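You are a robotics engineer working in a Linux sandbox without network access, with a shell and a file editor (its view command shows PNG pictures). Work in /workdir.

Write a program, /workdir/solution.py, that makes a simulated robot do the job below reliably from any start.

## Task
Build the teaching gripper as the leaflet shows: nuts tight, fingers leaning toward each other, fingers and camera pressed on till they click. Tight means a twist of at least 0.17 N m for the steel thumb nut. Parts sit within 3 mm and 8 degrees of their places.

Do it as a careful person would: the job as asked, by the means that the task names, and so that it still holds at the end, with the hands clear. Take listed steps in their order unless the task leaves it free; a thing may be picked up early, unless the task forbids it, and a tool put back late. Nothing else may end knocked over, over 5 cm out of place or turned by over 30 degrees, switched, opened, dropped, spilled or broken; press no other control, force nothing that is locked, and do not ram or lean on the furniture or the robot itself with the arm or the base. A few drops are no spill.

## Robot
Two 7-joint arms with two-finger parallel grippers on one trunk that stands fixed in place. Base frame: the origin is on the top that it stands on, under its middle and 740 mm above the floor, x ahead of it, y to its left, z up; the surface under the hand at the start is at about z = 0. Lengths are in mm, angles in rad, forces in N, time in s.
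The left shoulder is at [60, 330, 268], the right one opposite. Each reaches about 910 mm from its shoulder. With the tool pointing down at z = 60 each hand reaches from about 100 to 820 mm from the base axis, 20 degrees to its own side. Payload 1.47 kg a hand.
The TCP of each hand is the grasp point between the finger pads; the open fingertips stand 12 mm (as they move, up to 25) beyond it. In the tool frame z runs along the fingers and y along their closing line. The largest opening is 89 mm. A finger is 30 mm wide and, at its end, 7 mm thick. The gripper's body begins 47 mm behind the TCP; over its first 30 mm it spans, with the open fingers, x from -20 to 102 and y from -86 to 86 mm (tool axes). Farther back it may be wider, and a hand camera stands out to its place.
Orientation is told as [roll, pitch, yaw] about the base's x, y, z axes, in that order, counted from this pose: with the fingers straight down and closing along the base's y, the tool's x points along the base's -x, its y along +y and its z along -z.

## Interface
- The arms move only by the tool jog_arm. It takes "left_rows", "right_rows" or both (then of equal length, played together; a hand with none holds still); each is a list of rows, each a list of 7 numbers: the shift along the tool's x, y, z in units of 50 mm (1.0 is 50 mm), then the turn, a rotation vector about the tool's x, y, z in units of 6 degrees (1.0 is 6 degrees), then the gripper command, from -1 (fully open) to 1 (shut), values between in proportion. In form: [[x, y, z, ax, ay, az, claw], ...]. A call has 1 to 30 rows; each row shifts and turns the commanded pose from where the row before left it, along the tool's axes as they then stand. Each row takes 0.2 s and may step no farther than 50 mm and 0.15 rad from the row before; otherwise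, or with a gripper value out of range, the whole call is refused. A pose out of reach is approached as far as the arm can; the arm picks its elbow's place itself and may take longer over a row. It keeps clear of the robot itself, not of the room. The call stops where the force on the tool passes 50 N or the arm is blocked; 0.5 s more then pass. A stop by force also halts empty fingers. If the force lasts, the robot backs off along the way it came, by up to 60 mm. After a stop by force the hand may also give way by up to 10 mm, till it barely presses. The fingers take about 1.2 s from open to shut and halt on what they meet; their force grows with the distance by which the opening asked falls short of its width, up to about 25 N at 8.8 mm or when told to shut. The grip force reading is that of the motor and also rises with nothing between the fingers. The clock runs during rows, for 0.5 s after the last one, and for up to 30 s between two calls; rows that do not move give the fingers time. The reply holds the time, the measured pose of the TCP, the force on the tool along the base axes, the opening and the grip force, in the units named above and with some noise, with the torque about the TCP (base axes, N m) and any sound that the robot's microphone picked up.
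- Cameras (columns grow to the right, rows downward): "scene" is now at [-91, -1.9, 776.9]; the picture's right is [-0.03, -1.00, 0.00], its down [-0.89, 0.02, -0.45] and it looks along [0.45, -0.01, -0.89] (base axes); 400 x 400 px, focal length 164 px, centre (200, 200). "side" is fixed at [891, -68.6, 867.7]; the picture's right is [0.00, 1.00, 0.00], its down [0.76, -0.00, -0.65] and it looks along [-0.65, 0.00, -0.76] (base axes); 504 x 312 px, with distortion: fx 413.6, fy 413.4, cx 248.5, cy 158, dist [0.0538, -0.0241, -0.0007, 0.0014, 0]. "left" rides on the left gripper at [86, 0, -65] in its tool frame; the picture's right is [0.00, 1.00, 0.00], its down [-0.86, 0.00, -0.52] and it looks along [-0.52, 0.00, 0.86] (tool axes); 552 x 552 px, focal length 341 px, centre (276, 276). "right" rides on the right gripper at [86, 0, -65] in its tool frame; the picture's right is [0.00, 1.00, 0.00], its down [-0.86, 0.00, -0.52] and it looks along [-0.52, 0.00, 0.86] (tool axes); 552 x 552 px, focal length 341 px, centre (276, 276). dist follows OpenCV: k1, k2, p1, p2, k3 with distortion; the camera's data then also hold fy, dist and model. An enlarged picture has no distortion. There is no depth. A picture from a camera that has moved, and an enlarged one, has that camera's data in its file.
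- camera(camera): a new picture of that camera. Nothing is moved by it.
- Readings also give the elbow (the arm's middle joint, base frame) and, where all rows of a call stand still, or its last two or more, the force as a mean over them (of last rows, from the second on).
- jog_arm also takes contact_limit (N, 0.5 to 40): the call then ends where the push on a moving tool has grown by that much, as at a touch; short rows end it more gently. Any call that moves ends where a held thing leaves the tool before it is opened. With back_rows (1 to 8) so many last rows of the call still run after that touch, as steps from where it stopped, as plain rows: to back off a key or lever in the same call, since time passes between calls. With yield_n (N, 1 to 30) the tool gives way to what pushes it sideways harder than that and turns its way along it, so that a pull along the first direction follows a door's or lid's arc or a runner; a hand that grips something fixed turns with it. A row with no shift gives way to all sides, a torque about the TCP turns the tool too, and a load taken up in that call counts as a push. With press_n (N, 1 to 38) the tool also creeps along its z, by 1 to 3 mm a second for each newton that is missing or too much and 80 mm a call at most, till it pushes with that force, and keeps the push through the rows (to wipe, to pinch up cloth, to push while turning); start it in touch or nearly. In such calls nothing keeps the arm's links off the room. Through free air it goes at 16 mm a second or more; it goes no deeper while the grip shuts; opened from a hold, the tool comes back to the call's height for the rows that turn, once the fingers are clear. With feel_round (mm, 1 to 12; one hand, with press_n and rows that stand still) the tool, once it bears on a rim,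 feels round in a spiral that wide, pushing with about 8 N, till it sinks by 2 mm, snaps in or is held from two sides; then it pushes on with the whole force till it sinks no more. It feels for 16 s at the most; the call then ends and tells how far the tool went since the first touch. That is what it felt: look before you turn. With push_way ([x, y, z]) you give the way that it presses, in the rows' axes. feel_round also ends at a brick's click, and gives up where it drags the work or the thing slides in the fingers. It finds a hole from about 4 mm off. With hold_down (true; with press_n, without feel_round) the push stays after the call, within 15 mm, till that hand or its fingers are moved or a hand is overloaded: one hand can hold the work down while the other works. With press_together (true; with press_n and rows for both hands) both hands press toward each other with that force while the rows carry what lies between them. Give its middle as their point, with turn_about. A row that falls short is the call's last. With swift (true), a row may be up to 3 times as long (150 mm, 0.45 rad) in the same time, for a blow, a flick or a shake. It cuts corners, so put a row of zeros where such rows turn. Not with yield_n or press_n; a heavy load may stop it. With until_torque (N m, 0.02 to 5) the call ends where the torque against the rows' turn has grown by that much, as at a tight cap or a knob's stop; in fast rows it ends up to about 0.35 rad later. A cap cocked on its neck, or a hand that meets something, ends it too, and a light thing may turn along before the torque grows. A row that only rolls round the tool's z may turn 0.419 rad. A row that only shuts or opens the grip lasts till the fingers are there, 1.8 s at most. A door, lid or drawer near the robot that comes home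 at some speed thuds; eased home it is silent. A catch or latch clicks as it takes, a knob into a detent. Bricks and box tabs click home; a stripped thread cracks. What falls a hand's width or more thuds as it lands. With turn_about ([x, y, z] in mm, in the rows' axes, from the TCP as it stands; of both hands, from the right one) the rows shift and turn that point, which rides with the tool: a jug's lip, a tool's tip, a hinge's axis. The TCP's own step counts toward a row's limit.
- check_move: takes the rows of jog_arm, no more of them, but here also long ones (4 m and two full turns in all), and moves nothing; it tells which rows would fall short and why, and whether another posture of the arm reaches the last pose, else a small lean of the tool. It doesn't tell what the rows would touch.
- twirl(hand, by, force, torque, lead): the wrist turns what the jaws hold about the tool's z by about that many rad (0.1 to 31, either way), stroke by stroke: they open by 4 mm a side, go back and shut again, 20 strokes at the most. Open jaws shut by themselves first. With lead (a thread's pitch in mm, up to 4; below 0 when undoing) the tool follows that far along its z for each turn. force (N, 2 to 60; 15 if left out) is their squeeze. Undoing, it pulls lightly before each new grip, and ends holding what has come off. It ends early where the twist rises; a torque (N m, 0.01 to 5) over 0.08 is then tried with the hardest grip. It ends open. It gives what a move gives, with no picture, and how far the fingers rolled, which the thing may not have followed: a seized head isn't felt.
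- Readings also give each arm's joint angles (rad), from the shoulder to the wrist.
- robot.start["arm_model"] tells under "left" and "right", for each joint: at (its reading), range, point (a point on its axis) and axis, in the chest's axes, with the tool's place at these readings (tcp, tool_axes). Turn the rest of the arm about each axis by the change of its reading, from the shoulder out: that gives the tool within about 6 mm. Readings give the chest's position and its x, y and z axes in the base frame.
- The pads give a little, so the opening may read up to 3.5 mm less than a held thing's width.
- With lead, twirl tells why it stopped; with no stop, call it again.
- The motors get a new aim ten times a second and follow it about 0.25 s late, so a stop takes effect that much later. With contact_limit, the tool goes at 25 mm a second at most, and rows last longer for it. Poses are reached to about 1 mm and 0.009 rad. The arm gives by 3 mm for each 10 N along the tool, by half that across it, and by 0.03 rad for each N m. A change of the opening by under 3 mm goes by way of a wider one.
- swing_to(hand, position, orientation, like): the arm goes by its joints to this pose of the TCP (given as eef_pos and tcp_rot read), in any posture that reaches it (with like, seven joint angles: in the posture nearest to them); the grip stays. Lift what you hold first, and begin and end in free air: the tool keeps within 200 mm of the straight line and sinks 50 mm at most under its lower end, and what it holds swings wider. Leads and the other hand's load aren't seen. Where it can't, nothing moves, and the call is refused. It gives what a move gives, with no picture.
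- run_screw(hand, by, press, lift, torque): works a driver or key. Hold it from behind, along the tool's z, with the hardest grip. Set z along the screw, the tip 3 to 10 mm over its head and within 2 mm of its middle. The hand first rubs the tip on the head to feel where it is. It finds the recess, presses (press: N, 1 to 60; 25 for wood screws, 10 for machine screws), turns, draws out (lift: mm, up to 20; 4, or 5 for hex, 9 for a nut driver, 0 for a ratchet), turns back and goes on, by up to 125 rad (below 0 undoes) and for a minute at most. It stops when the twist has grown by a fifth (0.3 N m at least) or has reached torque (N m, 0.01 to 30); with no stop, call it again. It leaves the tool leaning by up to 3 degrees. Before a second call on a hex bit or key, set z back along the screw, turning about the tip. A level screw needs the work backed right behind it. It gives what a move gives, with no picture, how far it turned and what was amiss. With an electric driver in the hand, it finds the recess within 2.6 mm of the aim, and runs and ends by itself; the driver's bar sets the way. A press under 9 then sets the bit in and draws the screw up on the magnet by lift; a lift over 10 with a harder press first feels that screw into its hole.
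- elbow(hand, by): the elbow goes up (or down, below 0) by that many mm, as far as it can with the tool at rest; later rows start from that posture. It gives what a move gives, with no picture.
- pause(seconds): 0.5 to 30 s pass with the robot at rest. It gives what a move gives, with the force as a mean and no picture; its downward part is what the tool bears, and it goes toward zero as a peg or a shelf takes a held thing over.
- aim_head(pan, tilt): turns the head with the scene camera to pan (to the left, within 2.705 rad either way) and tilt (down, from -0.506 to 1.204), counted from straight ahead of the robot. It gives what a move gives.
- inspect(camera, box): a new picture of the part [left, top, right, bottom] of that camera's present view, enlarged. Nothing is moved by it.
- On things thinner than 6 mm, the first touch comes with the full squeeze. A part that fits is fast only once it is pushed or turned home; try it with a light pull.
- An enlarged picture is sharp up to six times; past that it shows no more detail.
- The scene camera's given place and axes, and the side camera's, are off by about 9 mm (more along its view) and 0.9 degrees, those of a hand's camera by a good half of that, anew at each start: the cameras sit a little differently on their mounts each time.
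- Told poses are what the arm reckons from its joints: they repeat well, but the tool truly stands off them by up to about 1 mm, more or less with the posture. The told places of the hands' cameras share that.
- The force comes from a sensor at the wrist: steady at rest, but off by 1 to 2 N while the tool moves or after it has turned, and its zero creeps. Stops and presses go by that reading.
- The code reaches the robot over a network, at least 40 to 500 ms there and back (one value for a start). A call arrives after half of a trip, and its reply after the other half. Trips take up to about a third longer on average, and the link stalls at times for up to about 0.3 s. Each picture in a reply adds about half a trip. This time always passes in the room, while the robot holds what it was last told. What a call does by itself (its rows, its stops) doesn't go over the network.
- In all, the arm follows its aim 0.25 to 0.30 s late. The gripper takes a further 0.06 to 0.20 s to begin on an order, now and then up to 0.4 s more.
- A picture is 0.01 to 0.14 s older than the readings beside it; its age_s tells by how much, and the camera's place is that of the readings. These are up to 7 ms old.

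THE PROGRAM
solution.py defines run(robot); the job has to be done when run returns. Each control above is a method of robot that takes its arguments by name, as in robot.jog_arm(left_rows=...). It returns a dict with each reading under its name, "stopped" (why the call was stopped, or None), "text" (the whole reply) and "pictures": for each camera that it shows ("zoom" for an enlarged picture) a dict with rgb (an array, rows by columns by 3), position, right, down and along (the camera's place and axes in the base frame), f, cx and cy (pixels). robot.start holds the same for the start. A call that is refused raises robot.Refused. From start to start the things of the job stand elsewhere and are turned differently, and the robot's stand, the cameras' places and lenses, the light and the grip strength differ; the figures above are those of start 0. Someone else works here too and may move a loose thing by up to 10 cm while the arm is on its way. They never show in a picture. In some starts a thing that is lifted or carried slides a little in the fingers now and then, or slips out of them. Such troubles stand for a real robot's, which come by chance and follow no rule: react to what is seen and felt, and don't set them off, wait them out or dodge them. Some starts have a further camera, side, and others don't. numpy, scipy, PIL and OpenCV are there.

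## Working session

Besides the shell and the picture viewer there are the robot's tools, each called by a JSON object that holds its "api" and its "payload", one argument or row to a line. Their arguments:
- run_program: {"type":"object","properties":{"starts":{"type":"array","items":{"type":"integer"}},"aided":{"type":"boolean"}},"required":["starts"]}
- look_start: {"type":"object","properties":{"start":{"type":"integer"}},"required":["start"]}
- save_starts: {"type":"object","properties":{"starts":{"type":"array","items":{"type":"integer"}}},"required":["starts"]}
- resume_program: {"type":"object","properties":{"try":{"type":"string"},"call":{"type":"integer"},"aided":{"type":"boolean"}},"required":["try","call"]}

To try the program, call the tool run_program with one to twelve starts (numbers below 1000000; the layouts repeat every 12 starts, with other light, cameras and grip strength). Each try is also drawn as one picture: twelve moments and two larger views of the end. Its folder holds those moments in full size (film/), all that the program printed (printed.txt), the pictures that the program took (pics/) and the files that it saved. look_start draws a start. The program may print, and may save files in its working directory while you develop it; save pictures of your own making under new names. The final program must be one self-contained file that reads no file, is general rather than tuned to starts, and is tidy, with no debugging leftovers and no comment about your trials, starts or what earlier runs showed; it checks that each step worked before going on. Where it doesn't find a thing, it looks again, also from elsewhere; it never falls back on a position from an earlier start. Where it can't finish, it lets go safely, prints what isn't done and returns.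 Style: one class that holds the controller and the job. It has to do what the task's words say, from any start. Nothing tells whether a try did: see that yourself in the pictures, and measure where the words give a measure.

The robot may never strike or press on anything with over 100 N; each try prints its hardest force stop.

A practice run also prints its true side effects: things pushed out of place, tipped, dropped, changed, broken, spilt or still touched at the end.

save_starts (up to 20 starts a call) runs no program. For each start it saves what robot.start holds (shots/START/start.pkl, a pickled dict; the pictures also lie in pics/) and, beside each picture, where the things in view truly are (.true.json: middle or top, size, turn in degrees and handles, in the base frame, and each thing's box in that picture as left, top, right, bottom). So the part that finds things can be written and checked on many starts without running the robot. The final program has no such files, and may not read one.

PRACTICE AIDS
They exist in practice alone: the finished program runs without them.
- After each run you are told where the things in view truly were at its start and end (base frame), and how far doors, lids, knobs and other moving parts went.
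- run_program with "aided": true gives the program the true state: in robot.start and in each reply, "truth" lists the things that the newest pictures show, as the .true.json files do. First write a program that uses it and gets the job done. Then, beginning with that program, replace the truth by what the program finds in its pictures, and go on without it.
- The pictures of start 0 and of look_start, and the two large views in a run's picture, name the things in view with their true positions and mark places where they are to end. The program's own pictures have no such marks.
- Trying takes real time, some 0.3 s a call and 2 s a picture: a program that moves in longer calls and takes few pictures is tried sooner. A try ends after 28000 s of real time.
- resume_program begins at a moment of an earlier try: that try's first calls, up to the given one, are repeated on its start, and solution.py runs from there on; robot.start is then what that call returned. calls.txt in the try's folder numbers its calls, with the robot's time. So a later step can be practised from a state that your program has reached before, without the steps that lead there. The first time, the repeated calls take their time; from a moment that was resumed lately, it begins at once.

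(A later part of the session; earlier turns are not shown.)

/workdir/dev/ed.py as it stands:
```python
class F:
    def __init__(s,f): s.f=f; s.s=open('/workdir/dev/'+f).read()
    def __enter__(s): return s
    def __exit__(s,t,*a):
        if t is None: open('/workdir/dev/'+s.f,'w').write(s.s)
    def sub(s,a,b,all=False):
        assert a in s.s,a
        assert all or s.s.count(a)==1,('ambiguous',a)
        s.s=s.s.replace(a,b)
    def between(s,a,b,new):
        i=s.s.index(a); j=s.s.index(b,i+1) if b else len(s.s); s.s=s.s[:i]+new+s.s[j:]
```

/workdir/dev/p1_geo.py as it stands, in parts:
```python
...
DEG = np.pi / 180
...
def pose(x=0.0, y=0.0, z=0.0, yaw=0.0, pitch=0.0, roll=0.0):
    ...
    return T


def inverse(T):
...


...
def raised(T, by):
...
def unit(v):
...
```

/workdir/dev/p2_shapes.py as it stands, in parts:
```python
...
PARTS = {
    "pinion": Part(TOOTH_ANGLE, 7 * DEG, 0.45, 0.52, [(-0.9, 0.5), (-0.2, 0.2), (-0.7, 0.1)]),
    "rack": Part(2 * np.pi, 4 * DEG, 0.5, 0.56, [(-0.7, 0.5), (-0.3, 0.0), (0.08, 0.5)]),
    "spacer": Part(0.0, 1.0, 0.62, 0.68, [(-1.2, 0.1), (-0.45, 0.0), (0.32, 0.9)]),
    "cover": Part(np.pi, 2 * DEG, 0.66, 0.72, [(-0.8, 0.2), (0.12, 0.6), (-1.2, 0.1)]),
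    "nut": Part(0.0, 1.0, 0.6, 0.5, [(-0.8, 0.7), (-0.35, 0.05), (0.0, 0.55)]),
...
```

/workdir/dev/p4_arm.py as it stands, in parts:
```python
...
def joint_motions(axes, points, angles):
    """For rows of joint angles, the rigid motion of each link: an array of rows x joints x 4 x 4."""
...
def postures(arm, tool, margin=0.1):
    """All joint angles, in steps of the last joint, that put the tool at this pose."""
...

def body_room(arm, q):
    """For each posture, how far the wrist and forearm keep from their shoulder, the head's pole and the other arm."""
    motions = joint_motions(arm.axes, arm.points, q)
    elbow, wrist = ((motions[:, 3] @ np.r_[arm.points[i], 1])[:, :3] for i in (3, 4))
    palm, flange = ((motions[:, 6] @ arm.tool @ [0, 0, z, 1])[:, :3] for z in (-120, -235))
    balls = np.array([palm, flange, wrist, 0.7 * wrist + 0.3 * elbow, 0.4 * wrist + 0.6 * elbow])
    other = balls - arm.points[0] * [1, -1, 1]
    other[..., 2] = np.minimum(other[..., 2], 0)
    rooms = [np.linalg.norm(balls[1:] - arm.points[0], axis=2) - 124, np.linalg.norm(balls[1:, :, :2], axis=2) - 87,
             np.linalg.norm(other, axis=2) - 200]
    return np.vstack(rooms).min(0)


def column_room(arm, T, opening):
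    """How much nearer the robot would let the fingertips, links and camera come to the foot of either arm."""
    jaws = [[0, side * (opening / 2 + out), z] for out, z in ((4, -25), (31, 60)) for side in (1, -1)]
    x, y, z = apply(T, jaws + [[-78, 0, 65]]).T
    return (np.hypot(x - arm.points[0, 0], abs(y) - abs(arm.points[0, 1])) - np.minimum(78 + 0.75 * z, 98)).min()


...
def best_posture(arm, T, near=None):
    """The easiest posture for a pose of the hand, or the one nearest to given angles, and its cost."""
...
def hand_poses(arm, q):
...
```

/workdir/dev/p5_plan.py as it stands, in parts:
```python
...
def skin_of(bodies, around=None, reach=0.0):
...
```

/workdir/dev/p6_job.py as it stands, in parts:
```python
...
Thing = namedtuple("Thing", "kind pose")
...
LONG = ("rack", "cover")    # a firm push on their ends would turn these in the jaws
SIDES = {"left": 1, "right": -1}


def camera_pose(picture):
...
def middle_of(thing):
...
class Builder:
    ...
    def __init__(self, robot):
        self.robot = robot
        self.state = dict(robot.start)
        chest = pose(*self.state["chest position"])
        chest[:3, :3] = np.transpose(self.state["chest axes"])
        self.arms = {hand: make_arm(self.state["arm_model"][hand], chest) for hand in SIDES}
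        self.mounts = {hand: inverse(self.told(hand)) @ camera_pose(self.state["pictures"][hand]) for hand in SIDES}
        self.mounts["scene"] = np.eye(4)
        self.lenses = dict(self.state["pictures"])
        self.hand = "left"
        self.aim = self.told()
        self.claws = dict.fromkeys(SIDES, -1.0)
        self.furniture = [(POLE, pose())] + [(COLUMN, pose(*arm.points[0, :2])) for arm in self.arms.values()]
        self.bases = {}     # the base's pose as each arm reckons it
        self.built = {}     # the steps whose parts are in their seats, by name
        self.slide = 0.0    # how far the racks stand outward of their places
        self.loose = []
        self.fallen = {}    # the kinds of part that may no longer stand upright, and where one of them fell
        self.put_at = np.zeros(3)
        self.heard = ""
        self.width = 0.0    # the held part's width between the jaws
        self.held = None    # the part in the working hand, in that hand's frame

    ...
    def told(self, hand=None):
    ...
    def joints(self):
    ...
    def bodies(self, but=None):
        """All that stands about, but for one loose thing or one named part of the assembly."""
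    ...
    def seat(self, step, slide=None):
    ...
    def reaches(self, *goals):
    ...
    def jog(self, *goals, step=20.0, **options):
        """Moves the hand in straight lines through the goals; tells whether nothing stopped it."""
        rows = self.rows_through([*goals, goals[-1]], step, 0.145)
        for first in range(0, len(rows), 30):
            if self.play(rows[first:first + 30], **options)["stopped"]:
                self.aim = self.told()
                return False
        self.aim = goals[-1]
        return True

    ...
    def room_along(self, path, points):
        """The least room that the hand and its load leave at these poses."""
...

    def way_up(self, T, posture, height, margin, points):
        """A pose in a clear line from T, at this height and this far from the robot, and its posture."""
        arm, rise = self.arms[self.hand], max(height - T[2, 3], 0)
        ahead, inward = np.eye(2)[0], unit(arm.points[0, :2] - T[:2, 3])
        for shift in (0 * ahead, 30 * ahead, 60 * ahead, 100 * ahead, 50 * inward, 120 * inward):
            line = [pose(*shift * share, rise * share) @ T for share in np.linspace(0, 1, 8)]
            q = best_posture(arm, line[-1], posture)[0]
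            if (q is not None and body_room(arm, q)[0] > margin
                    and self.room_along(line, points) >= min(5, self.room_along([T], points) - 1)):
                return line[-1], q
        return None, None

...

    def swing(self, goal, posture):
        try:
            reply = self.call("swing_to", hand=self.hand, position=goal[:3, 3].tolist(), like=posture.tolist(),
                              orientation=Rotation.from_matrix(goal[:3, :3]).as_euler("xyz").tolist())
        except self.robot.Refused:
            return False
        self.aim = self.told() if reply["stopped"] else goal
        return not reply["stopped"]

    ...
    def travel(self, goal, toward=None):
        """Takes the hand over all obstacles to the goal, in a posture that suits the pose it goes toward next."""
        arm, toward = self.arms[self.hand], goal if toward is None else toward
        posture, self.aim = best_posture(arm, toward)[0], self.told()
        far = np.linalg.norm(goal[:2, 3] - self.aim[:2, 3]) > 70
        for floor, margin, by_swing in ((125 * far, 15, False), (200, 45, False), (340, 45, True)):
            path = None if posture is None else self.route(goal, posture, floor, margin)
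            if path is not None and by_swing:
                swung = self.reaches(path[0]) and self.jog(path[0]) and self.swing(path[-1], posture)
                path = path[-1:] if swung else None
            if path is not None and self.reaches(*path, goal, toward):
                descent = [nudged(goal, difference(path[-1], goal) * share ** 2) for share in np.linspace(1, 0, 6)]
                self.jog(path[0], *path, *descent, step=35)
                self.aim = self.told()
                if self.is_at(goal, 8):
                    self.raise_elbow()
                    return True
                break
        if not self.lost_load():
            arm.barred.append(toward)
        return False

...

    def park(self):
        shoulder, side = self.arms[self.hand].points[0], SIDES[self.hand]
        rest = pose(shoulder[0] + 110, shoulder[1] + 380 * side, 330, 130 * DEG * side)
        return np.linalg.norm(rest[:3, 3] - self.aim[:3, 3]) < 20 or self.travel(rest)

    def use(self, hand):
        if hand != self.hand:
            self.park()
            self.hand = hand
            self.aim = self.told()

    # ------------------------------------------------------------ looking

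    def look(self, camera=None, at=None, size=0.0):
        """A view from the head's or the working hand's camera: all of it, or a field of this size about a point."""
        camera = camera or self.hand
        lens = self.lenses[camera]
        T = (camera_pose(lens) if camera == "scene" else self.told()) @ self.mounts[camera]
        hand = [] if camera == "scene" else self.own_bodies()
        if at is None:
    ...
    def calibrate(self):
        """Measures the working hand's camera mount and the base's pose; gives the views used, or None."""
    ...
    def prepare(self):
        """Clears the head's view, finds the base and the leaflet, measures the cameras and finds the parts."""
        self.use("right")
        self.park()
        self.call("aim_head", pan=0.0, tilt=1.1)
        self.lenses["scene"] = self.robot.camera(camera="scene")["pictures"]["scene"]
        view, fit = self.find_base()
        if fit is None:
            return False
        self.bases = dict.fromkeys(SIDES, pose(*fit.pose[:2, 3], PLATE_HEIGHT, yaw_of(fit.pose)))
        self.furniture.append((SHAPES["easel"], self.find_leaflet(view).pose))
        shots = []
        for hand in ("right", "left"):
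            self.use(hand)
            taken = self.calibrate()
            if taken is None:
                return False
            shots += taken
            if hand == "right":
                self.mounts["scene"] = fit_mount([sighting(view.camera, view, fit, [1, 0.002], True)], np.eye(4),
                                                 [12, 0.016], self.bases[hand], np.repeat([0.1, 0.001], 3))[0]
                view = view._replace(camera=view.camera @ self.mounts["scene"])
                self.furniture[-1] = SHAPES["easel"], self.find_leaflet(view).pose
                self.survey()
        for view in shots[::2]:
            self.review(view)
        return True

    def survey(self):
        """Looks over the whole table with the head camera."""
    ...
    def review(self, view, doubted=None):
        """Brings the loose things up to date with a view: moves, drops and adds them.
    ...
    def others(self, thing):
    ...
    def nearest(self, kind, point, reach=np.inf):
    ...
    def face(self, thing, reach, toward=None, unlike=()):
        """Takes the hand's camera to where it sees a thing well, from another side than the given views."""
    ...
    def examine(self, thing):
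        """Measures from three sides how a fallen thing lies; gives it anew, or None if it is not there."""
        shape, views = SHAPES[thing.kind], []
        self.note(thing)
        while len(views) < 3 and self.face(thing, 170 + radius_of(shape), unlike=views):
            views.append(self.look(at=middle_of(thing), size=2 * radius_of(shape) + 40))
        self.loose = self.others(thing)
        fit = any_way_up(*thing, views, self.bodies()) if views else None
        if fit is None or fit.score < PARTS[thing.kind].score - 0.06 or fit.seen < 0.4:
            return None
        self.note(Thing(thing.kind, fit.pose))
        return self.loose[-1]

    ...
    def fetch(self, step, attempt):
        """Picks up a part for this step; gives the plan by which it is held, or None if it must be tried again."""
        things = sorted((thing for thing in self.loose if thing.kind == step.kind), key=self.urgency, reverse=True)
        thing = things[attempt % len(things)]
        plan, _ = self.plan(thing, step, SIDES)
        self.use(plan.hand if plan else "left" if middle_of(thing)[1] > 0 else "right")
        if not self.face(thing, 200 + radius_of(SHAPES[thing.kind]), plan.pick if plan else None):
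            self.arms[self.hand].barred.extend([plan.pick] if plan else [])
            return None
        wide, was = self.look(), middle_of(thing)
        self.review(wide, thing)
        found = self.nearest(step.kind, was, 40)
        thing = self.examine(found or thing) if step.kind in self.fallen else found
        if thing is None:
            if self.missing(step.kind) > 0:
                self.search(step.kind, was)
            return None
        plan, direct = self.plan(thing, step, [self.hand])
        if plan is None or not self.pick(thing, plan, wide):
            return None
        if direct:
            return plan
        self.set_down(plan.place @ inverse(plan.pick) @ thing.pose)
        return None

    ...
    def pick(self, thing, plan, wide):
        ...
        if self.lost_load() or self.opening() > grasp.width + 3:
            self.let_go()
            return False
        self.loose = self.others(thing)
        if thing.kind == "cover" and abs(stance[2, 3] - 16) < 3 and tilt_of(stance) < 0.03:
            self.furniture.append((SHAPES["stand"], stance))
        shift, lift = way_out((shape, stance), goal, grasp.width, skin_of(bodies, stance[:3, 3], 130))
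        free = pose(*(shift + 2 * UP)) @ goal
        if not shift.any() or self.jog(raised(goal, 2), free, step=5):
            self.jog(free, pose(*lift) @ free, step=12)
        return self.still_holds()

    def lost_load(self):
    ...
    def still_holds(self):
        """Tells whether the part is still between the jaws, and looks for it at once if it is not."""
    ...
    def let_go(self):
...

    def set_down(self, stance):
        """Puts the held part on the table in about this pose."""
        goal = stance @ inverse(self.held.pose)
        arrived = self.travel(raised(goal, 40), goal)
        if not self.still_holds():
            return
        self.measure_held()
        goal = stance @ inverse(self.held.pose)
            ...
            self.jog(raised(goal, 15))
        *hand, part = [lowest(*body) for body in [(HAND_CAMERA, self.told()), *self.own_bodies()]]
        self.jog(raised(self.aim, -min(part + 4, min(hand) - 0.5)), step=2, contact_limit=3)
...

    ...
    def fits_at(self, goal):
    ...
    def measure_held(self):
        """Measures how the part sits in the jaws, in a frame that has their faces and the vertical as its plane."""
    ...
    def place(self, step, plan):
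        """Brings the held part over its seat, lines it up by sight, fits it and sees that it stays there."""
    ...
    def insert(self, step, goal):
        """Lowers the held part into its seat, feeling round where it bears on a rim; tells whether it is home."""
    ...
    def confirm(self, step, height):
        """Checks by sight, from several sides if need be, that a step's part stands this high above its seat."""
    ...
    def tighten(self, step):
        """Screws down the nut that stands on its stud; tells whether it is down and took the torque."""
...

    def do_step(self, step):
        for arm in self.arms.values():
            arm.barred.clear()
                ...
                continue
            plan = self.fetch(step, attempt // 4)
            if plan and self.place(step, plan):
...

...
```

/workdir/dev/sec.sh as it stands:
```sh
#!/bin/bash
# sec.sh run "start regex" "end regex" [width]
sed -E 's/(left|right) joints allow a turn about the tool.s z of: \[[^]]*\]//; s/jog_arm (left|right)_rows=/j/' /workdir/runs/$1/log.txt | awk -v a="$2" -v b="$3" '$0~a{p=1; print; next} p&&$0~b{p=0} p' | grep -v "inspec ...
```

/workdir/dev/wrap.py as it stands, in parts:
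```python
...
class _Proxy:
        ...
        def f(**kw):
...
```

```bash
cd /workdir/dev; grep -c POSTURE ../runs/01*/log.txt | tr '\n' ' '; echo; grep -h POSTURE ../runs/01[1-6]*/log.txt | sed 's/^ *//' | awk 'NR%2==0' | head -40; sed -n 3540,3590p ../runs/016_start31/log.txt | sed 's/^ *//' | cut -c1-260 | grep -v truth
```

```text
../runs/010_start6/log.txt:0 ../runs/011_start12/log.txt:0 ../runs/011_start14/log.txt:0 ../runs/011_start15/log.txt:0 ../runs/011_start16/log.txt:0 ../runs/011_start19/log.txt:0 ../runs/011_start20/log.txt:0 ../runs/011_start22/log.txt:0 ../runs/011_start23/log.txt:0 ../runs/012_start13/log.txt:3 ../runs/012_start15/log.txt:9 ../runs/012_start17/log.txt:0 ../runs/012_start19/log.txt:0 ../runs/012_start21/log.txt:1 ../runs/013_start17/log.txt:0 ../runs/014_start17/log.txt:1 ../runs/014_start19/log.txt:2 ../runs/014_start24/log.txt:1 ../runs/014_start26/log.txt:6 ../runs/014_start28/log.txt:1 ../runs/014_start32/log.txt:3 ../runs/015_start19/log.txt:0 ../runs/016_start31/log.txt:11 ../runs/016_start34/log.txt:7 ../runs/016_start37/log.txt:4 ../runs/016_start39/log.txt:8 
POSTURE [-0.55 -0.52  1.15  2.73  0.71  0.78 -0.02] [ 0.37 -0.25  0.15  2.78  0.07  0.61  0.45]
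POSTURE [ 0.14  0.42  1.23  2.21 -0.53  0.86  0.46] [ 1.17  0.15  0.15  2.24 -0.03  0.76  0.1 ]
POSTURE [-1.11  0.65  1.82  2.48 -0.78  1.   -0.33] [ 0.45 -0.16  0.21  2.53  0.04  0.76 -0.95]
POSTURE [ 0.45  0.76  1.09  1.69 -0.79  1.09  0.75] [ 1.16  0.45  0.16  1.74 -0.12  0.88  0.35]
POSTURE [-2.82  1.09  2.27  2.09 -0.78  1.84 -1.32] [-0.9  -0.46 -0.27  2.17 -0.12  1.42 -2.  ]
POSTURE [-0.99  0.94  1.54  2.15 -1.03  1.23 -0.54] [ 0.37  0.14 -0.03  2.23  0.01  0.77 -1.25]
POSTURE [ 0.56 -1.06  0.23  3.04 -0.15  1.2  -1.36] [ 1.56 -1.28 -0.68  2.96 -0.86  1.7  -0.65]
POSTURE [-1.21 -0.47  1.66  2.43 -2.46 -0.79  2.98] [ 0.6  -0.38  0.12  2.89  0.07  0.63  0.55]
POSTURE [ 2.01 -0.42 -2.08  3.06 -0.45 -0.66 -0.56] [ 0.49  0.32 -0.59  2.97 -0.9  -0.98  0.05]
POSTURE [ 1.38 -0.25 -1.53  2.74 -2.08 -0.2  -1.99] [ 0.87 -0.3  -0.4   2.91  1.48  0.04  1.35]
POSTURE [ 0.65 -1.01  0.46  3.07  0.67  1.36  0.61] [ 0.01 -1.56  1.    2.99  1.05  2.    0.15]
POSTURE [-0.5  -1.2   0.1   3.05  0.4   1.46  1.02] [-1.38 -1.58  0.73  2.95  0.85  2.05  0.35]
POSTURE [ 0.56 -0.9   0.4   3.06  0.72  1.15  0.96] [-0.2  -1.55  1.04  2.97  1.2   1.95  0.5 ]
POSTURE [ 0.24 -1.04  0.3   3.09  0.54  1.35  0.69] [-0.56 -1.61  0.97  2.98  1.01  2.05  0.1 ]
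POSTURE [-0.46 -1.01  0.1   3.07  0.12  1.43  0.07] [-1.36 -1.57  1.    2.98  0.77  1.92 -0.75]
POSTURE [ 0.04 -0.81 -0.59  3.06 -0.33  1.22  0.45] [ 0.62 -1.51 -1.25  2.97 -0.92  1.75  1.05]
POSTURE [ 0.57 -1.02 -0.02  3.09 -0.19  1.38 -0.43] [ 1.55 -1.59 -0.98  2.98 -0.85  2.    0.4 ]
POSTURE [-0.29 -0.66 -0.2   3.03  0.31  0.59  1.92] [-0.82 -0.68  0.42  2.98  0.84  0.77  1.55]
POSTURE [-0.4   0.45  0.98  2.52  0.22 -0.19 -0.81] [-0.36  0.43  0.83  2.51 -0.31 -0.19 -0.35]
POSTURE [-0.35 -0.93 -0.01  3.03  0.05  1.39  0.15] [ 0.65 -1.52 -1.02  2.95 -0.72  1.8   1.05]
POSTURE [ 1.3  -0.96 -1.26  2.84  2.35 -1.1  -1.78] [-1.27 -1.59  1.12  3.06  0.96  1.84 -0.7 ]
POSTURE [ 0.32 -1.03 -0.17  3.06 -0.25  1.45 -0.2 ] [ 1.17 -1.58 -0.96  2.97 -0.79  1.99  0.55]
POSTURE [ 0.21 -0.93 -0.08  3.06  0.16  1.27  0.62] [-0.92 -1.53  1.    2.95  0.93  1.97 -0.25]
POSTURE [ 1.16 -1.04 -0.18  3.1  -0.47  1.3  -0.83] [ 2.03 -1.59 -0.93  2.99 -1.01  2.02 -0.2 ]
POSTURE [ 0.69 -0.9  -0.04  3.02 -0.17  1.35 -0.32] [ 1.38 -1.14 -0.76  2.97 -0.65  1.61  0.2 ]
POSTURE [-2.07  0.78  2.7   2.87 -0.29  0.68  2.99] [ 0.53 -0.72  0.16  2.86  0.38  0.7   2.5 ]
POSTURE [-2.51 -0.26  2.41  2.32 -2.85 -0.65  2.83] [ 0.01 -0.25 -0.01  2.84  0.    0.55  0.  ]
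POSTURE [-2.23 -0.31  2.1   2.2  -2.83 -0.95  2.81] [-0.03 -0.35  0.05  2.69  0.03  0.93  0.  ]
#1730 jog_arm right_rows=5 t4964 [210.8, -7.1, 77.7] [ -0.3 -30.4 -90.1] F[0.0, 0.2, -0.2] M[-0.04, -0.01, 0.0] op 33.2 gf 0.0 
#1731 inspect camera=right box=[190, 183, 363, 356] 
FIT212 pick tip Fit([209.7 -56.4 8.4 90.4 -0.1 179.5] sc 0.98 seen 1.00 n 124) moved [-0.28  0.94 -0.23] [ 0.08 -0.07 -0.06]
FIT213 pick tip Fit([209.8 -56.7 8.3 90.5 -0.1 179.6] sc 0.91 seen 1.00 n 263) moved [-0.23  0.58 -0.43] [-0.   -0.06  0.04]
#1732 jog_arm right_rows=2 t4966 [210.4, -14.5, 64.5] [  0.  -30.4 -90.5] F[0.2, 0.2, 0.1] M[-0.03, 0.03, -0.02] op 33.2 gf 0.0 
#1733 jog_arm right_rows=9 contact_limit=8 t4968 [210.1, -34.9, 30.0] [  0.  -30.4 -90.5] F[-0.6, 0.3, -0.2] M[-0.06, -0.08, 0.06] op 33.2 gf 0.0 
#1734 jog_arm right_rows=3 t4970 [210.2, -35.0, 29.9] [  0.  -30.4 -90.5] F[-0.36, 0.14, -0.31] M[-0.02, -0.08, 0.05] op 22.8 gf 27.9 
#1735 jog_arm right_rows=7 t4972 [210.2, -4.3, 83.5] [  0.  -30.4 -90.6] F[-0.6, 0.4, -0.3] M[-0.07, -0.08, 0.05] op 22.8 gf 27.7 
>still_holds
#1736 jog_arm right_rows=2 t4974 [210.2, -4.4, 83.4] [  0.  -30.4 -90.6] F[-0.62, 0.17, -0.38] M[-0.05, -0.08, 0.06] op 22.8 gf 28.1 
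<pick True 
<fetch Plan(6.2 right g[0.0 21.9 22.0 -0.0 60.0 90.0] w23 pick[210.2 -35.1 30.4 -0.2 -30.5 -90.4] place[328.4 57.4 141.9 -0.1 60.1 90.0]) cpu 12
>place tip 2 Plan(6.2 right g[0.0 21.9 22.0 -0.0 60.0 90.0] w23 pick[210.2 -35.1 30.4 -0.2 -30.5 -90.4] place[328.4 57.4 141.9 -0.1 60.1 90.0])
>travel [328.4 57.4 181.9 -0.1 60.1 90.0] [328.4 57.4 141.9 -0.1 60.1 90.0]
#1738 jog_arm right_rows=30 t4982 [328.3, 54.8, 204.5] [ 12.5  58.2 104.1] F[0.1, 0.0, 0.1] M[0.03, 0.01, -0.02] op 22.8 gf 28.1 
#1739 jog_arm right_rows=8 t4984 [328.6, 57.5, 182.1] [ 0.2 60.  90.4] F[-0.6, -0.2, 0.1] M[0.04, -0.05, 0.07] op 22.8 gf 27.7 
>still_holds
#1740 jog_arm right_rows=2 t4986 [328.6, 57.6, 182.3] [ 0.1 60.  90.4] F[-0.64, -0.26, -0.1] M[0.03, -0.04, 0.06] op 22.8 gf 28.2 
>measure_seat tip 2
#1741 inspect camera=right box=[195, 297, 360, 462] 
FIT214 sight finger Fit([328.8 49.2 70.6 0.1 -0.0 179.6] sc 0.89 seen 0.71 n 227) moved [0.33 0.06 0.72] [ 0.04  0.04 -0.41]
FIT215 measure_seat finger Fit([328.8 49.2 70.4 0.0 0.0 179.7] sc 0.88 seen 0.71 n 228) moved [0.34 0.   0.55] [ 0.06  0.02 -0.33]
<measure_seat [328.8 36.2 120.4 0.0 0.0 179.7] 
>measure_held
#1742 inspect camera=right box=[194, 264, 362, 432] 
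FIT216 held_fit tip Fit([-21.6 -0.0 -22.1 0.5 0.0 -90.0] sc 0.96 seen 0.49 n 54) moved [ 0.22 -0.04 -0.54] [ 0.01 -0.46 -0.01]
>settle [328.8 58.0 163.4 -0.1 60.5 89.7]
#1744 jog_arm right_rows=5 contact_limit=10 t4990 [328.9, 57.8, 163.7] [ 0.1 60.5 89.8] F[0.4, -0.3, 0.4] M[0.08, 0.03, -0.05] op 22.8 gf 27.9 
>insert tip 2 [328.8 58.0 142.4 -0.1 60.5 89.7]
#1745 jog_arm right_rows=14 contact_limit=5 t4993 [329.1, 57.9, 141.4] [ 0.1 60.5 89.8] F[0.0, -0.1, 0.8] M[-0.06, -0.01, 0.0] op 22.8 gf 28.2   STOP:row 14 : touch
<insert True 
>release tip 2 [328.8 58.0 142.4 -0.1 60.5 89.7]
>let_go
#1746 jog_arm right_rows=3 t4995 [329.1, 57.9, 141.4] [ 0.1 60.5 89.8] F[-0.04, 0.0, -0.04] M[-0.03, -0.02, 0.02] op 31.5 gf 0.0 
#1747 jog_arm right_rows=7 t4997 [328.7, 90.3, 159.7] [-0.1 60.6 89.7] F[-0.4, 0.0, -0.5] M[-0.05, -0.03, 0.05] op 31.5 gf 0.0 right hand out of reach, approached as far as the arm can: row 4 (row 4: the arm is stretched; short by 13.0 mm and 0.0 rad)
>confirm tip 2 0.00
#1748 inspect camera=right box=[171, 183, 385, 397] 
FIT217 sight tip Fit([329.5 35.8 120.3 0.1 -0.0 179.6] sc 0.98 seen 1.00 n 124) moved [ 1.02 -0.35  0.4 ] [ 0.01  0.04 -0.45]
<confirm True 
<place True cpu 3
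<do_step True cpu 46
>do_step camera
>fetch camera 0
>plan (camera, [381.1 107.8 -0.6 0.0 -0.0 95.5]) camera {left,right}
<plan (Plan(4.7 left g[-0.0 -8.0 33.3 0.0 0.0 90.0] w24 pick[389.1 108.6 32.7 -0.0 -0.0 -174.5] place[400.6 -8.8 77.3 -0.0 0.1 90.0]), True) cpu 5
>park
>travel [169.9 -709.9 330.0 0.0 0.0 -130.0]
<travel False 
<park False 
>face (camera, [381.1 107.8 -0.6 0.0 -0.0 95.5]) 227.35 [389.1 108.6 32.7 -0.0 -0.0 -174.5]
>travel [389.2 108.5 122.7 -0.0 -0.0 -174.5]
```

```bash
cd /workdir/dev; for r in 016_start37:"#40[0-9] |#41[0-9] " ; do :; done; ./sec.sh 016_start37 ">do_step nut 1" ">do_step nut 2" 230 | grep -B6 -A3 "REFUSED" | head -30; echo ....;  ./sec.sh 016_start37 ">do_step finger 2" ">do_step tip" 230 | grep -B7 -A4 "swing_to" | head -30; echo ...; ./sec.sh 016_start31 ">do_step nut 1" ">do_step nut 2" 230 | grep -B7 -A4 "swing_to" | head -30
```

```text
<plan (Plan(8.1 right g[-14.5 0.0 27.6 0.0 -60.0 0.0] w24 pick[181.8 -368.6 35.3 -1.1 -7.3 -158.2] place[366.9 -103.6 89.8 0.0 -60.0 135.2]), True) cpu 3
>pick (nut, [193.8 -363.2 7.0 -17.2 -50.6 44.3]) Plan(8.1 right g[-14.5 0.0 27.6 0.0 -60.0 0.0] w24 pick[181.8 -368.6 35.3 -1.1 -7.3 -158.2] place[366.9 -103.6 89.8 0.0 -60.0 135.2]) view
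#420 j3 t993 [238.3, -394.7, 104.1] [ -0.2  20.  -30.4] F[0.39, 0.43, -0.18] M[-0.04, 0.06, 0.03] op 34.6 gf 0.1 
#421 SHORT of {'right_rows': 29} right hand would fall short: row 29 (row 29: joint 2, 4 at its end (1 is at the shoulder); short by 25.0 mm and 0.0 rad; another posture of the arm reaches the last pose)
#422 SHORT of {'right_rows': 29} right hand would fall short: row 29 (row 29: joint 2, 4 at its end (1 is at the shoulder); short by 25.0 mm and 0.0 rad; another posture of the arm reaches the last pose)
#424 j13 t997 [238.0, -394.9, 340.6] [ -0.1  19.9 -30.4] F[0.4, 0.5, -0.3] M[-0.06, 0.08, 0.03] op 34.6 gf 0.0 
#425 swing_to {'like': [-1.89, -0.9, 1.32, 2.99, -2.09, -0.9, 1.15]} REFUSED it found no way there; nothing moved
<travel False 
<pick False 
<fetch None cpu 16
....
>plan (finger, [415.6 275.0 11.7 175.3 -88.1 -164.0]) finger 2 (left)
<plan (Plan(8.9 left g[18.3 13.0 74.7 0.0 -30.0 180.0] w8 pick[339.3 272.8 27.6 -0.3 61.9 -168.9] place[311.5 36.8 145.2 0.0 -30.1 -0.2]), True) cpu 3
>pick (finger, [415.6 275.0 11.7 175.3 -88.1 -164.0]) Plan(8.9 left g[18.3 13.0 74.7 0.0 -30.0 180.0] w8 pick[339.3 272.8 27.6 -0.3 61.9 -168.9] place[311.5 36.8 145.2 0.0 -30.1 -0.2]) view
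#860 j3 t2592 [402.7, 244.8, 141.1] [ -0.3 -20.3 119.9] F[1.51, 0.04, -0.55] M[0.01, 0.24, 0.07] op 18.2 gf 0.1 
#861 SHORT of {'left_rows': 29} left hand would fall short: row 28, 29 (row 28: the arm would meet the robot's body; short by 198.0 mm and 0.0 rad; no clear posture reaches the last pose from here; it does with the tool turned by 
#862 SHORT of {'left_rows': 29} left hand would fall short: row 28, 29 (row 28: the arm would meet the robot's body; short by 194.0 mm and 0.0 rad; another posture of the arm reaches the last pose)
#864 j11 t2597 [403.6, 245.4, 340.7] [ -0.3 -20.3 119.9] F[1.8, 0.2, -0.4] M[-0.01, 0.27, 0.09] op 18.2 gf 0.1 
#865 swing_to like=[1.27, 1.03, -0.11, 3.03, 1.0, -1.35, 0.95] t2601 [291.0, 262.8, 339.7] [  -0.3   61.9 -168.8] F[-3.0, 0.3, 1.2] M[-0.05, -0.04, -0.11] op 18.2 gf 0.1 
#866 SHORT of {'left_rows': 3} left hand would fall short: row 2, 3 (row 2: the arm would meet the robot's body; short by 191.0 mm and 0.0 rad; another posture of the arm reaches the last pose)
<travel False 
<pick False 
<fetch None cpu 16
...
>plan (nut, [142.5 -192.6 0.5 0.7 0.2 176.4]) nut 1 (left)
<plan (Plan(3.7 left g[5.5 0.0 30.6 0.0 15.0 0.0] w24 pick[145.4 -187.7 31.0 -0.5 15.5 56.2] place[355.1 -88.4 93.7 -0.1 15.1 120.0]), True) 
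>pick (nut, [142.5 -192.6 0.5 0.7 0.2 176.4]) Plan(3.7 left g[5.5 0.0 30.6 0.0 15.0 0.0] w24 pick[145.4 -187.7 31.0 -0.5 15.5 56.2] place[355.1 -88.4 93.7 -0.1 15.1 120.0]) view
#387 j3 t987 [159.0, -190.0, 113.6] [   0.2  -19.9 -179.9] F[0.06, 0.03, 0.24] M[-0.01, -0.01, -0.02] op 34.6 gf 0.0 
#388 SHORT of {'left_rows': 29} left hand would fall short: row 25, 26, 27, 28 (row 25: the arm would meet the other arm; short by 1.0 mm and 0.087 rad; another posture of the arm reaches the last pose)
#389 SHORT of {'left_rows': 29} left hand would fall short: row 28, 29 (row 28: the arm would meet the other arm; short by 116.0 mm and 0.0 rad; another posture of the arm reaches the last pose)
#391 j14 t993 [259.2, -190.6, 340.1] [   0.2  -19.9 -179.9] F[-0.2, 0.2, 0.2] M[-0.05, -0.04, -0.01] op 34.6 gf 0.0 
#392 swing_to like=[1.0, 0.44, 0.37, 2.21, 0.12, 0.33, -0.95] t996 [213.4, -175.0, 339.8] [-0.3 15.5 56.5] F[-0.4, -0.1, -0.2] M[0.02, -0.06, 0.01] op 34.6 gf 0.0 
#393 SHORT of {'left_rows': 3} left hand would fall short: row 2, 3 (row 2: the arm would meet the other arm; short by 173.0 mm and 0.0 rad; another posture of the arm reaches the last pose)
<travel False 
<pick False 
<fetch None cpu 10
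```

```bash
cd /workdir/dev; ./sec.sh 016_start39 ">do_step spacer 2" ">do_step spacer 3" 240 | grep -v "^#[0-9]* j\|truth\|elbow\|face" | head -60; echo ....; ./sec.sh 016_start34 ">do_step finger 2" "noplan|<plan .None" 240 | grep -v "^#[0-9]* j\|truth\|elbow\|face" | tail -32
```

```text
>do_step spacer 2
>fetch spacer 2 0
>plan (spacer, [176.3 -126.6 -0.7 0.0 0.0 -3.5]) spacer 2 {left,right}
<plan (Plan(3.8 left g[-8.0 0.0 -14.9 180.0 0.0 180.0] w16 pick[174.7 -118.8 27.2 0.0 -0.0 101.5] place[303.0 -100.7 72.5 0.1 0.0 -90.1]), True) cpu 8
>examine (spacer, [176.6 -126.1 -0.3 0.0 0.0 0.8])
FIT34 any_way_up spacer Fit([176.8 -126.5 0.0 -0.9 -0.1 90.1] sc 0.84 seen 1.00 n 287) moved [ 0.22 -0.31  0.27] [-0.62 -0.83 89.31]
<examine (spacer, [176.8 -126.5 0.0 -0.9 -0.1 90.1]) cpu 3
>plan (spacer, [176.8 -126.5 0.0 -0.9 -0.1 90.1]) spacer 2 (left)
<plan (Plan(3.9 left g[-8.0 0.0 -14.9 180.0 0.0 180.0] w16 pick[169.4 -122.5 27.8 -0.6 0.7 150.1] place[303.0 -100.7 72.5 0.1 0.0 -90.1]), True) cpu 5
>pick (spacer, [176.8 -126.5 0.0 -0.9 -0.1 90.1]) Plan(3.9 left g[-8.0 0.0 -14.9 180.0 0.0 180.0] w16 pick[169.4 -122.5 27.8 -0.6 0.7 150.1] place[303.0 -100.7 72.5 0.1 0.0 -90.1]) view
FIT35 pick spacer Fit([176.4 -126.2 -0.6 -0.8 -0.1 91.6] sc 0.94 seen 1.00 n 96) moved [-0.42  0.24 -0.58] [-0.04  0.08  1.47]
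FIT36 pick spacer Fit([176.7 -126.4 -0.0 -0.9 -0.1 91.0] sc 0.93 seen 1.00 n 191) moved [-0.09  0.08 -0.03] [-0.02  0.05  0.92]
>let_go
<pick False 
<fetch None cpu 18
>fetch spacer 2 0
>plan (spacer, [176.8 -126.5 0.0 -0.9 -0.1 90.1]) spacer 2 {left,right}
<plan (Plan(3.9 left g[-8.0 0.0 -14.9 180.0 0.0 180.0] w16 pick[169.4 -122.5 27.8 -0.6 0.7 150.1] place[303.0 -100.7 72.5 0.1 0.0 -90.1]), True) cpu 9
>examine (spacer, [176.8 -126.5 0.0 -0.9 -0.1 90.1])
FIT37 any_way_up spacer Fit([181.2 -126.1 4.3 1.5 -86.4 -1.8] sc 0.12 seen 1.00 n 288) moved [4.41 0.39 4.25] [ 66.97 -66.   -70.75]
<examine None cpu 3
<fetch None cpu 14
>fetch spacer 2 0
>plan (spacer, [172.5 -213.4 -0.3 -0.0 0.0 4.7]) spacer 2 {left,right}
<plan (Plan(5.1 left g[1.8 0.0 -17.8 180.0 -15.0 180.0] w16 pick[171.4 -214.7 30.5 0.0 15.0 49.7] place[303.0 -94.5 75.4 -0.1 15.0 89.8]), True) cpu 10
>examine (spacer, [173.2 -213.4 -0.0 0.0 0.0 0.0])
FIT38 any_way_up spacer Fit([173.4 -213.4 12.9 -179.8 -1.1 -88.6] sc 0.89 seen 1.00 n 252) moved [ 0.17 -0.01 12.94] [ 128.34 -125.26    1.49]
<examine (spacer, [173.4 -213.4 12.9 -179.8 -1.1 -88.6]) cpu 3
>plan (spacer, [173.4 -213.4 12.9 -179.8 -1.1 -88.6]) spacer 2 (left)
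<plan (Plan(5.2 left g[6.1 0.0 -17.3 180.0 -15.0 180.0] w16 pick[171.9 -219.0 30.3 -0.5 16.0 76.3] place[304.6 -98.6 74.9 -0.1 15.0 104.8]), True) cpu 5
>pick (spacer, [173.4 -213.4 12.9 -179.8 -1.1 -88.6]) Plan(5.2 left g[6.1 0.0 -17.3 180.0 -15.0 180.0] w16 pick[171.9 -219.0 30.3 -0.5 16.0 76.3] place[304.6 -98.6 74.9 -0.1 15.0 104.8]) view
FIT39 pick spacer Fit([173.4 -213.0 12.3 -179.8 -1.1 -89.8] sc 0.90 seen 1.00 n 95) moved [-0.03  0.46 -0.57] [ 0.08  0.04 -1.24]
FIT40 pick spacer Fit([173.3 -213.3 13.1 -179.8 -1.1 -94.9] sc 0.91 seen 1.00 n 156) moved [-0.1   0.15  0.16] [ 0.04 -0.01 -6.29]
<pick True 
<fetch Plan(5.2 left g[6.1 0.0 -17.3 180.0 -15.0 180.0] w16 pick[171.9 -219.0 30.3 -0.5 16.0 76.3] place[304.6 -98.6 74.9 -0.1 15.0 104.8]) cpu 22
>place spacer 2 Plan(5.2 left g[6.1 0.0 -17.3 180.0 -15.0 180.0] w16 pick[171.9 -219.0 30.3 -0.5 16.0 76.3] place[304.6 -98.6 74.9 -0.1 15.0 104.8])
#280 SHORT of {'left_rows': 8} left hand would fall short: row 1 (row 1: the arm would meet the other arm; short by 24.0 mm and 0.0 rad; another posture of the arm reaches the last pose)
#281 SHORT of {'left_rows': 14} left hand would fall short: row 1, 2, 3, 4, 5, 6, 7, 8 (row 1: the arm would meet the other arm; short by 111.0 mm and 0.0 rad; another posture of the arm reaches the last pose)
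#282 SHORT of {'left_rows': 1} left hand would fall short: row 1 (row 1: the arm would meet the other arm; short by 245.0 mm and 0.0 rad; another posture of the arm reaches the last pose)
<travel False 
>set_down [225.0 -90.0 13.0 -179.9 -0.0 -60.1]
#284 SHORT of {'left_rows': 10} left hand would fall short: row 1 (row 1: the arm would meet the other arm; short by 24.0 mm and 0.0 rad; another posture of the arm reaches the last pose)
#285 SHORT of {'left_rows': 11} left hand would fall short: row 1, 2, 3, 4, 5, 6, 7, 8, 9 (row 1: the arm would meet the other arm; short by 111.0 mm and 0.0 rad; another posture of the arm reaches the last pose)
#286 SHORT of {'left_rows': 1} left hand would fall short: row 1 (row 1: the arm would meet the other arm; short by 245.0 mm and 0.0 rad; another posture of the arm reaches the last pose)
<travel False 
>measure_held
FIT41 held_fit spacer Fit([6.6 0.0 -17.8 -179.8 0.7 -165.0] sc 0.91 seen 0.74 n 63) moved [ 0.46  0.01 -0.82] [ 0.02 -1.73  0.  ]
>let_go
<place False 
>fetch spacer 2 0
>plan (spacer, [179.0 -195.3 12.2 -179.8 0.7 -88.2]) spacer 2 {left,right}
<plan (Plan(5.1 left g[1.8 0.0 30.8 0.0 -15.0 0.0] w16 pick[177.7 -196.8 30.0 -0.4 -14.4 -133.1] place[303.0 -94.5 75.4 0.1 -15.0 -90.2]), True) cpu 9
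>examine (spacer, [178.6 -195.8 -0.2 -0.0 0.0 6.6])
FIT42 any_way_up spacer Fit([178.8 -195.6 0.1 0.2 0.9 -168.3] sc 0.84 seen 1.00 n 287) moved [0.2  0.15 0.33] [   1.33   -0.08 -174.89]
<examine (spacer, [178.8 -195.6 0.1 0.2 0.9 -168.3]) 
>plan (spacer, [178.8 -195.6 0.1 0.2 0.9 -168.3]) spacer 2 (left)
<plan (Plan(4.9 left g[-1.8 0.0 -17.8 180.0 15.0 180.0] w16 pick[177.0 -196.8 30.9 0.6 -14.3 -138.4] place[303.0 -94.5 75.4 0.1 -15.0 -90.2]), True) cpu 4
>pick (spacer, [178.8 -195.6 0.1 0.2 0.9 -168.3]) Plan(4.9 left g[-1.8 0.0 -17.8 180.0 15.0 180.0] w16 pick[177.0 -196.8 30.9 0.6 -14.3 -138.4] place[303.0 -94.5 75.4 0.1 -15.0 -90.2]) view
FIT43 pick spacer Fit([178.3 -196.2 -0.8 0.1 0.8 -169.0] sc 0.93 seen 1.00 n 96) moved [-0.51 -0.62 -0.87] [ 0.02  0.09 -0.73]
FIT44 pick spacer Fit([178.5 -196.0 -0.4 0.2 0.8 -166.2] sc 0.92 seen 1.00 n 192) moved [-0.23 -0.35 -0.53] [0.01 0.06 2.06]
....
FIT195 any_way_up finger Fit([419.1 158.3 11.6 -80.9 -0.1 -27.4] sc 0.84 seen 1.00 n 834) moved [ 0.29  0.26 -0.05] [-0.73  0.29 -0.1 ]
<examine (finger, [419.1 158.3 11.6 -80.9 -0.1 -27.4]) cpu 6
>plan (finger, [419.1 158.3 11.6 -80.9 -0.1 -27.4]) finger 2 (left)
<plan (Plan(8.2 left g[-0.0 -19.9 23.5 0.0 -60.0 90.0] w22 pick[428.3 176.1 34.9 -0.1 20.9 62.5] place[330.4 70.6 94.1 0.2 -60.0 -90.4]), True) cpu 3
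>pick (finger, [419.1 158.3 11.6 -80.9 -0.1 -27.4]) Plan(8.2 left g[-0.0 -19.9 23.5 0.0 -60.0 90.0] w22 pick[428.3 176.1 34.9 -0.1 20.9 62.5] place[330.4 70.6 94.1 0.2 -60.0 -90.4]) view
FIT196 pick finger Fit([419.0 158.2 11.7 -80.9 -0.1 -27.4] sc 0.80 seen 1.00 n 223) moved [-0.1  -0.05  0.18] [ 0.    0.02 -0.01]
FIT197 pick finger Fit([418.9 158.0 12.0 -80.8 -0.1 -27.5] sc 0.80 seen 1.00 n 447) moved [-0.28 -0.29  0.44] [ 0.11 -0.05 -0.05]
<pick True 
<fetch Plan(8.2 left g[-0.0 -19.9 23.5 0.0 -60.0 90.0] w22 pick[428.3 176.1 34.9 -0.1 20.9 62.5] place[330.4 70.6 94.1 0.2 -60.0 -90.4]) cpu 20
>place finger 2 Plan(8.2 left g[-0.0 -19.9 23.5 0.0 -60.0 90.0] w22 pick[428.3 176.1 34.9 -0.1 20.9 62.5] place[330.4 70.6 94.1 0.2 -60.0 -90.4])
<travel False cpu 6
>set_down [195.1 64.3 0.0 -0.0 0.1 179.7]
#1629 SHORT of {'left_rows': 29} left hand would fall short: row 28, 29 (row 28: the arm would meet the robot's body; short by 218.0 mm and 0.0 rad; another posture of the arm reaches the last pose)
#1630 SHORT of {'left_rows': 29} left hand would fall short: row 28, 29 (row 28: the arm would meet the robot's body; short by 139.0 mm and 0.0 rad; another posture of the arm reaches the last pose)
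#1633 swing_to like=[0.08, 0.94, 0.0, 2.99, -1.14, -1.26, 2.3] t4524 [255.0, 84.5, 339.6] [  0.2 -59.9 -90.4] F[0.1, 0.2, -0.4] M[-0.07, -0.01, -0.04] op 21.9 gf 27.7 stops so far: 1, the hardest at 50 N
#1634 SHORT of {'left_rows': 3} left hand would fall short: row 2, 3 (row 2: the arm would meet the robot's body; short by 154.0 mm and 0.0 rad; another posture of the arm reaches the last pose)
<travel False 
>measure_held
FIT198 held_fit finger Fit([20.1 0.1 -23.0 0.3 0.4 -90.4] sc 0.88 seen 0.81 n 220) moved [ 0.12  0.14 -0.19] [ 0.44 -0.53 -0.38]
>let_go
<set_down None cpu 3
<place False cpu 9
>fetch finger 2 0
>plan (finger, [256.2 62.5 30.2 0.3 0.6 179.5]) finger 2 {left,right}
<plan (Plan(2.2 right g[0.0 0.0 27.4 0.0 0.0 90.0] w22 pick[255.9 62.7 57.5 0.6 -0.3 -90.5] place[330.3 50.8 98.0 0.1 0.0 -90.3]), True) 
>examine (finger, [256.2 62.5 30.2 0.3 0.6 179.5])
FIT199 any_way_up finger Fit([257.6 60.8 81.8 178.9 2.8 -0.2] sc 0.18 seen 0.91 n 716) moved [ 1.44 -1.74 51.66] [  -1.11 -176.53    2.19]
cpu 6
<examine None cpu 9
<fetch None cpu 14
>fetch finger 2 0
>plan (finger, [253.7 59.8 11.7 -80.1 0.0 -178.8]) finger 2 {left,right}
```

```bash
cd /workdir/dev; mkdir -p old4; cp p[0-9]_*.py old4/; cat > t.py <<'EOF'
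from ed import F
with F('p4_arm.py') as f:
    f.between('def body_room','def column_room','''def body_room(arm, q):
    """For each posture, how far the hand and forearm keep from their shoulder, the head's pole and the other arm."""
    motions = joint_motions(arm.axes, arm.points, q)
    elbow, wrist = ((motions[:, 3] @ np.r_[arm.points[i], 1])[:, :3] for i in (3, 4))
    camera, palm, flange = ((motions[:, 6] @ arm.tool @ [x, 0, z, 1])[:, :3] for x, z in ((40, -80), (0, -120), (0, -235)))
    balls = np.array([camera, palm, flange, wrist, 0.7 * wrist + 0.3 * elbow, 0.4 * wrist + 0.6 * elbow])
    other = balls - arm.points[0] * [1, -1, 1]
    other[..., 2] = np.minimum(other[..., 2], 0)
    rooms = [np.linalg.norm(balls[2:] - arm.points[0], axis=2) - 124, np.linalg.norm(balls[2:, :, :2], axis=2) - 87,
             np.linalg.norm(other, axis=2) - 200]
    return np.vstack(rooms).min(0)


''')
with F('p6_job.py') as f:
    f.sub('''        self.put_at = np.zeros(3)
''','''        self.first_seen = []            # the middles of the loose things before any was touched
        self.taken_from = pose()        # the pose in which the latest part was picked up
        self.put_at = np.zeros(3)       # the middle of the latest part that was put down
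''')
    f.between('    def way_up(','    def swing(','''    def ways_up(self, T, posture, height, margin, points):
        """The poses in a clear line from T, at this height and this far from the robot, with their postures."""
        arm, rise = self.arms[self.hand], max(height - T[2, 3], 0)
        ahead, inward = np.eye(2)[0], unit(arm.points[0, :2] - T[:2, 3])
        for shift in (0 * ahead, 30 * ahead, 60 * ahead, 100 * ahead, 50 * inward, 120 * inward):
            line = [pose(*shift * share, rise * share) @ T for share in np.linspace(0, 1, 8)]
            q = best_posture(arm, line[-1], posture)[0]
            if (q is not None and body_room(arm, q)[0] > margin
                    and self.room_along(line, points) >= min(5, self.room_along([T], points) - 1)):
                yield line[-1], q

    def route(self, goal, posture, floor, wary):
        """The lowest clear way, straight in the joints, from above the hand to above the goal; or None."""
        arm, points = self.arms[self.hand], skin_of(self.bodies())
        floor, margin = max(floor, min(self.aim[2, 3], goal[2, 3])), 45 if wary else 15
        if posture is None or self.room_along([goal], points) < -1:
            return None
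        for height in np.arange(floor, max(floor + 1, 420), 20):
            starts = (q for T, q in self.ways_up(self.aim, self.joints(), height, margin, points)
                      if not wary or self.reaches(T))
            ends = (q for _, q in self.ways_up(goal, posture, height, margin, points))
            for last, first in itertools.islice(zip(ends, starts), 1):
                path = hand_poses(arm, np.linspace(first, last, min(3 + int(14 * np.abs(last - first).max()), 27)))
                if self.room_along(path, points) > 14:
                    return path
        return None

''')
    f.sub('''        for floor, margin, by_swing in ((125 * far, 15, False), (200, 45, False), (340, 45, True)):
            path = None if posture is None else self.route(goal, posture, floor, margin)
''','''        ways = [(125 * far, False, False), (200, True, False), (340, True, True)]
        if abs(self.joints()[2]) > TWISTED:
            ways.insert(0, ways.pop())
        for floor, wary, by_swing in ways:
            path = self.route(goal, posture, floor, wary)
''')
    f.sub('''SIDES = {"left": 1, "right": -1}
''','''SIDES = {"left": 1, "right": -1}
TWISTED = 1.7               # past this angle of the third joint, only a swing brings the shoulder back
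''')
    f.between('    def park(','    # ------------------------------------------------------------ looking','''    def park(self):
        """Takes the working hand out to its own side; tells whether it got there."""
        shoulder, side = self.arms[self.hand].points[0], SIDES[self.hand]
        rests = [pose(shoulder[0] + 110, shoulder[1] + 380 * side, 330, yaw * DEG * side) for yaw in (130, 60, 200)]
        return np.linalg.norm(rests[0][:3, 3] - self.aim[:3, 3]) < 20 or any(map(self.travel, rests))

    def use(self, hand):
        """Gives the work to this hand, provided that the other one gets out of its way."""
        if hand != self.hand and self.park():
            self.hand = hand
            self.aim = self.told()
        return hand == self.hand

''')
    f.sub('''            self.use(hand)
            taken = self.calibrate()
            if taken is None:''','''            taken = self.use(hand) and self.calibrate()
            if not taken:''')
    f.sub('''            self.review(view)
        return True
''','''            self.review(view)
        self.first_seen = list(map(middle_of, self.loose))
        return True
''')
    f.sub('fit.score < PARTS[thing.kind].score - 0.06 or fit.seen < 0.4','fit.score < min(PARTS[thing.kind].score, PARTS[thing.kind].close_score) - 0.06 or fit.seen < 0.4')
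    f.sub('''        thing = self.examine(found or thing) if step.kind in self.fallen else found
''','''        untouched = found and any(np.linalg.norm(middle_of(found) - middle) < 4 for middle in self.first_seen)
        thing = self.examine(found or thing) if step.kind in self.fallen and not untouched else found
''')
    f.sub('''        self.loose = self.others(thing)
        if thing.kind == "cover" and''','''        self.loose, self.taken_from = self.others(thing), stance
        if thing.kind == "cover" and''')
    f.sub('''        if not shift.any() or self.jog(raised(goal, 2), free, step=5):
            self.jog(free, pose(*lift) @ free, step=12)
        return self.still_holds()
''','''        if self.jog(raised(goal, 2), free, pose(*lift) @ free, step=5, contact_limit=15) or self.lost_load():
            return self.still_holds()
        self.jog(goal, step=5, contact_limit=8)
        self.loose.append(thing)
        self.fallen.setdefault(thing.kind)
        self.let_go()
        return False
''')
    f.between('    def set_down(','        *hand, part =','''    def set_down(self, wanted):
        """Puts the held part on the table in about this pose, or else where it came from."""
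        for stance in (wanted, raised(self.taken_from, 9)):
            goal = stance @ inverse(self.held.pose)
            arrived = self.travel(raised(goal, 40), goal)
            if not self.still_holds():
                return
            if arrived:
                break
        self.measure_held()
        goal = stance @ inverse(self.held.pose)
        if arrived and self.fits_at(goal):
            self.jog(raised(goal, 15))
''')
    f.between('            plan = self.fetch(step, attempt // 4)','        return False','''            if self.bring(step, attempt // 4):
                return step.kind != "nut" or self.tighten(step)
''')
    f.sub('''    def do_step(self, step):
''','''    def bring(self, step, attempt):
        """Gets a part into the step's seat, unless one has fallen right into it; tells whether one is there."""
        seated = self.nearest(step.kind, middle_of(Thing(step.kind, raised(self.seat(step), step.rest))), 1.8)
        if seated:
            self.loose = self.others(seated)
            return self.face(seated, 200) and self.confirm(step, step.rest)
        plan = self.fetch(step, attempt)
        return plan is not None and self.place(step, plan)

    def do_step(self, step):
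''')
EOF
python t.py; sed -i 's/ way_up / ways_up /' wrap.py; grep -n "close_score" p3_vis.py | head; sed -n '/^Part = /,/^}/p' p3_vis.py p2_shapes.py; sed -n '/    def do_step/,/    def build/p' p6_job.py
```

```text
221:    if steady.score > PARTS[kind].close_score + 0.15:
Part = namedtuple("Part", "symmetry turn_step score close_score colour")
PARTS = {
    "pinion": Part(TOOTH_ANGLE, 7 * DEG, 0.45, 0.52, [(-0.9, 0.5), (-0.2, 0.2), (-0.7, 0.1)]),
    "rack": Part(2 * np.pi, 4 * DEG, 0.5, 0.56, [(-0.7, 0.5), (-0.3, 0.0), (0.08, 0.5)]),
    "spacer": Part(0.0, 1.0, 0.62, 0.68, [(-1.2, 0.1), (-0.45, 0.0), (0.32, 0.9)]),
    "cover": Part(np.pi, 2 * DEG, 0.66, 0.72, [(-0.8, 0.2), (0.12, 0.6), (-1.2, 0.1)]),
    "nut": Part(0.0, 1.0, 0.6, 0.5, [(-0.8, 0.7), (-0.35, 0.05), (0.0, 0.55)]),
    "finger": Part(2 * np.pi, 10 * DEG, 0.6, 0.62, [(-0.9, 0.1), (-0.3, 0.02), (0.12, 0.55)]),
    "tip": Part(np.pi, 12 * DEG, 0.68, 0.72, [(-2.6, -0.35), (-0.25, 0.1), (-0.05, 0.45)]),
    "camera": Part(np.pi, 9 * DEG, 0.65, 0.66, [(-2.6, -0.3), (-0.25, 0.1), (-0.05, 0.45)]),
}
    def do_step(self, step):
        for arm in self.arms.values():
            arm.barred.clear()
        for attempt in range(14):
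            if not any(thing.kind == step.kind for thing in self.loose) and not self.search(step.kind):
                if step.kind in self.fallen:
                    break
                self.fallen[step.kind] = None
                continue
            if self.bring(step, attempt // 4):
                return step.kind != "nut" or self.tighten(step)
        return False

    def build(self):
```

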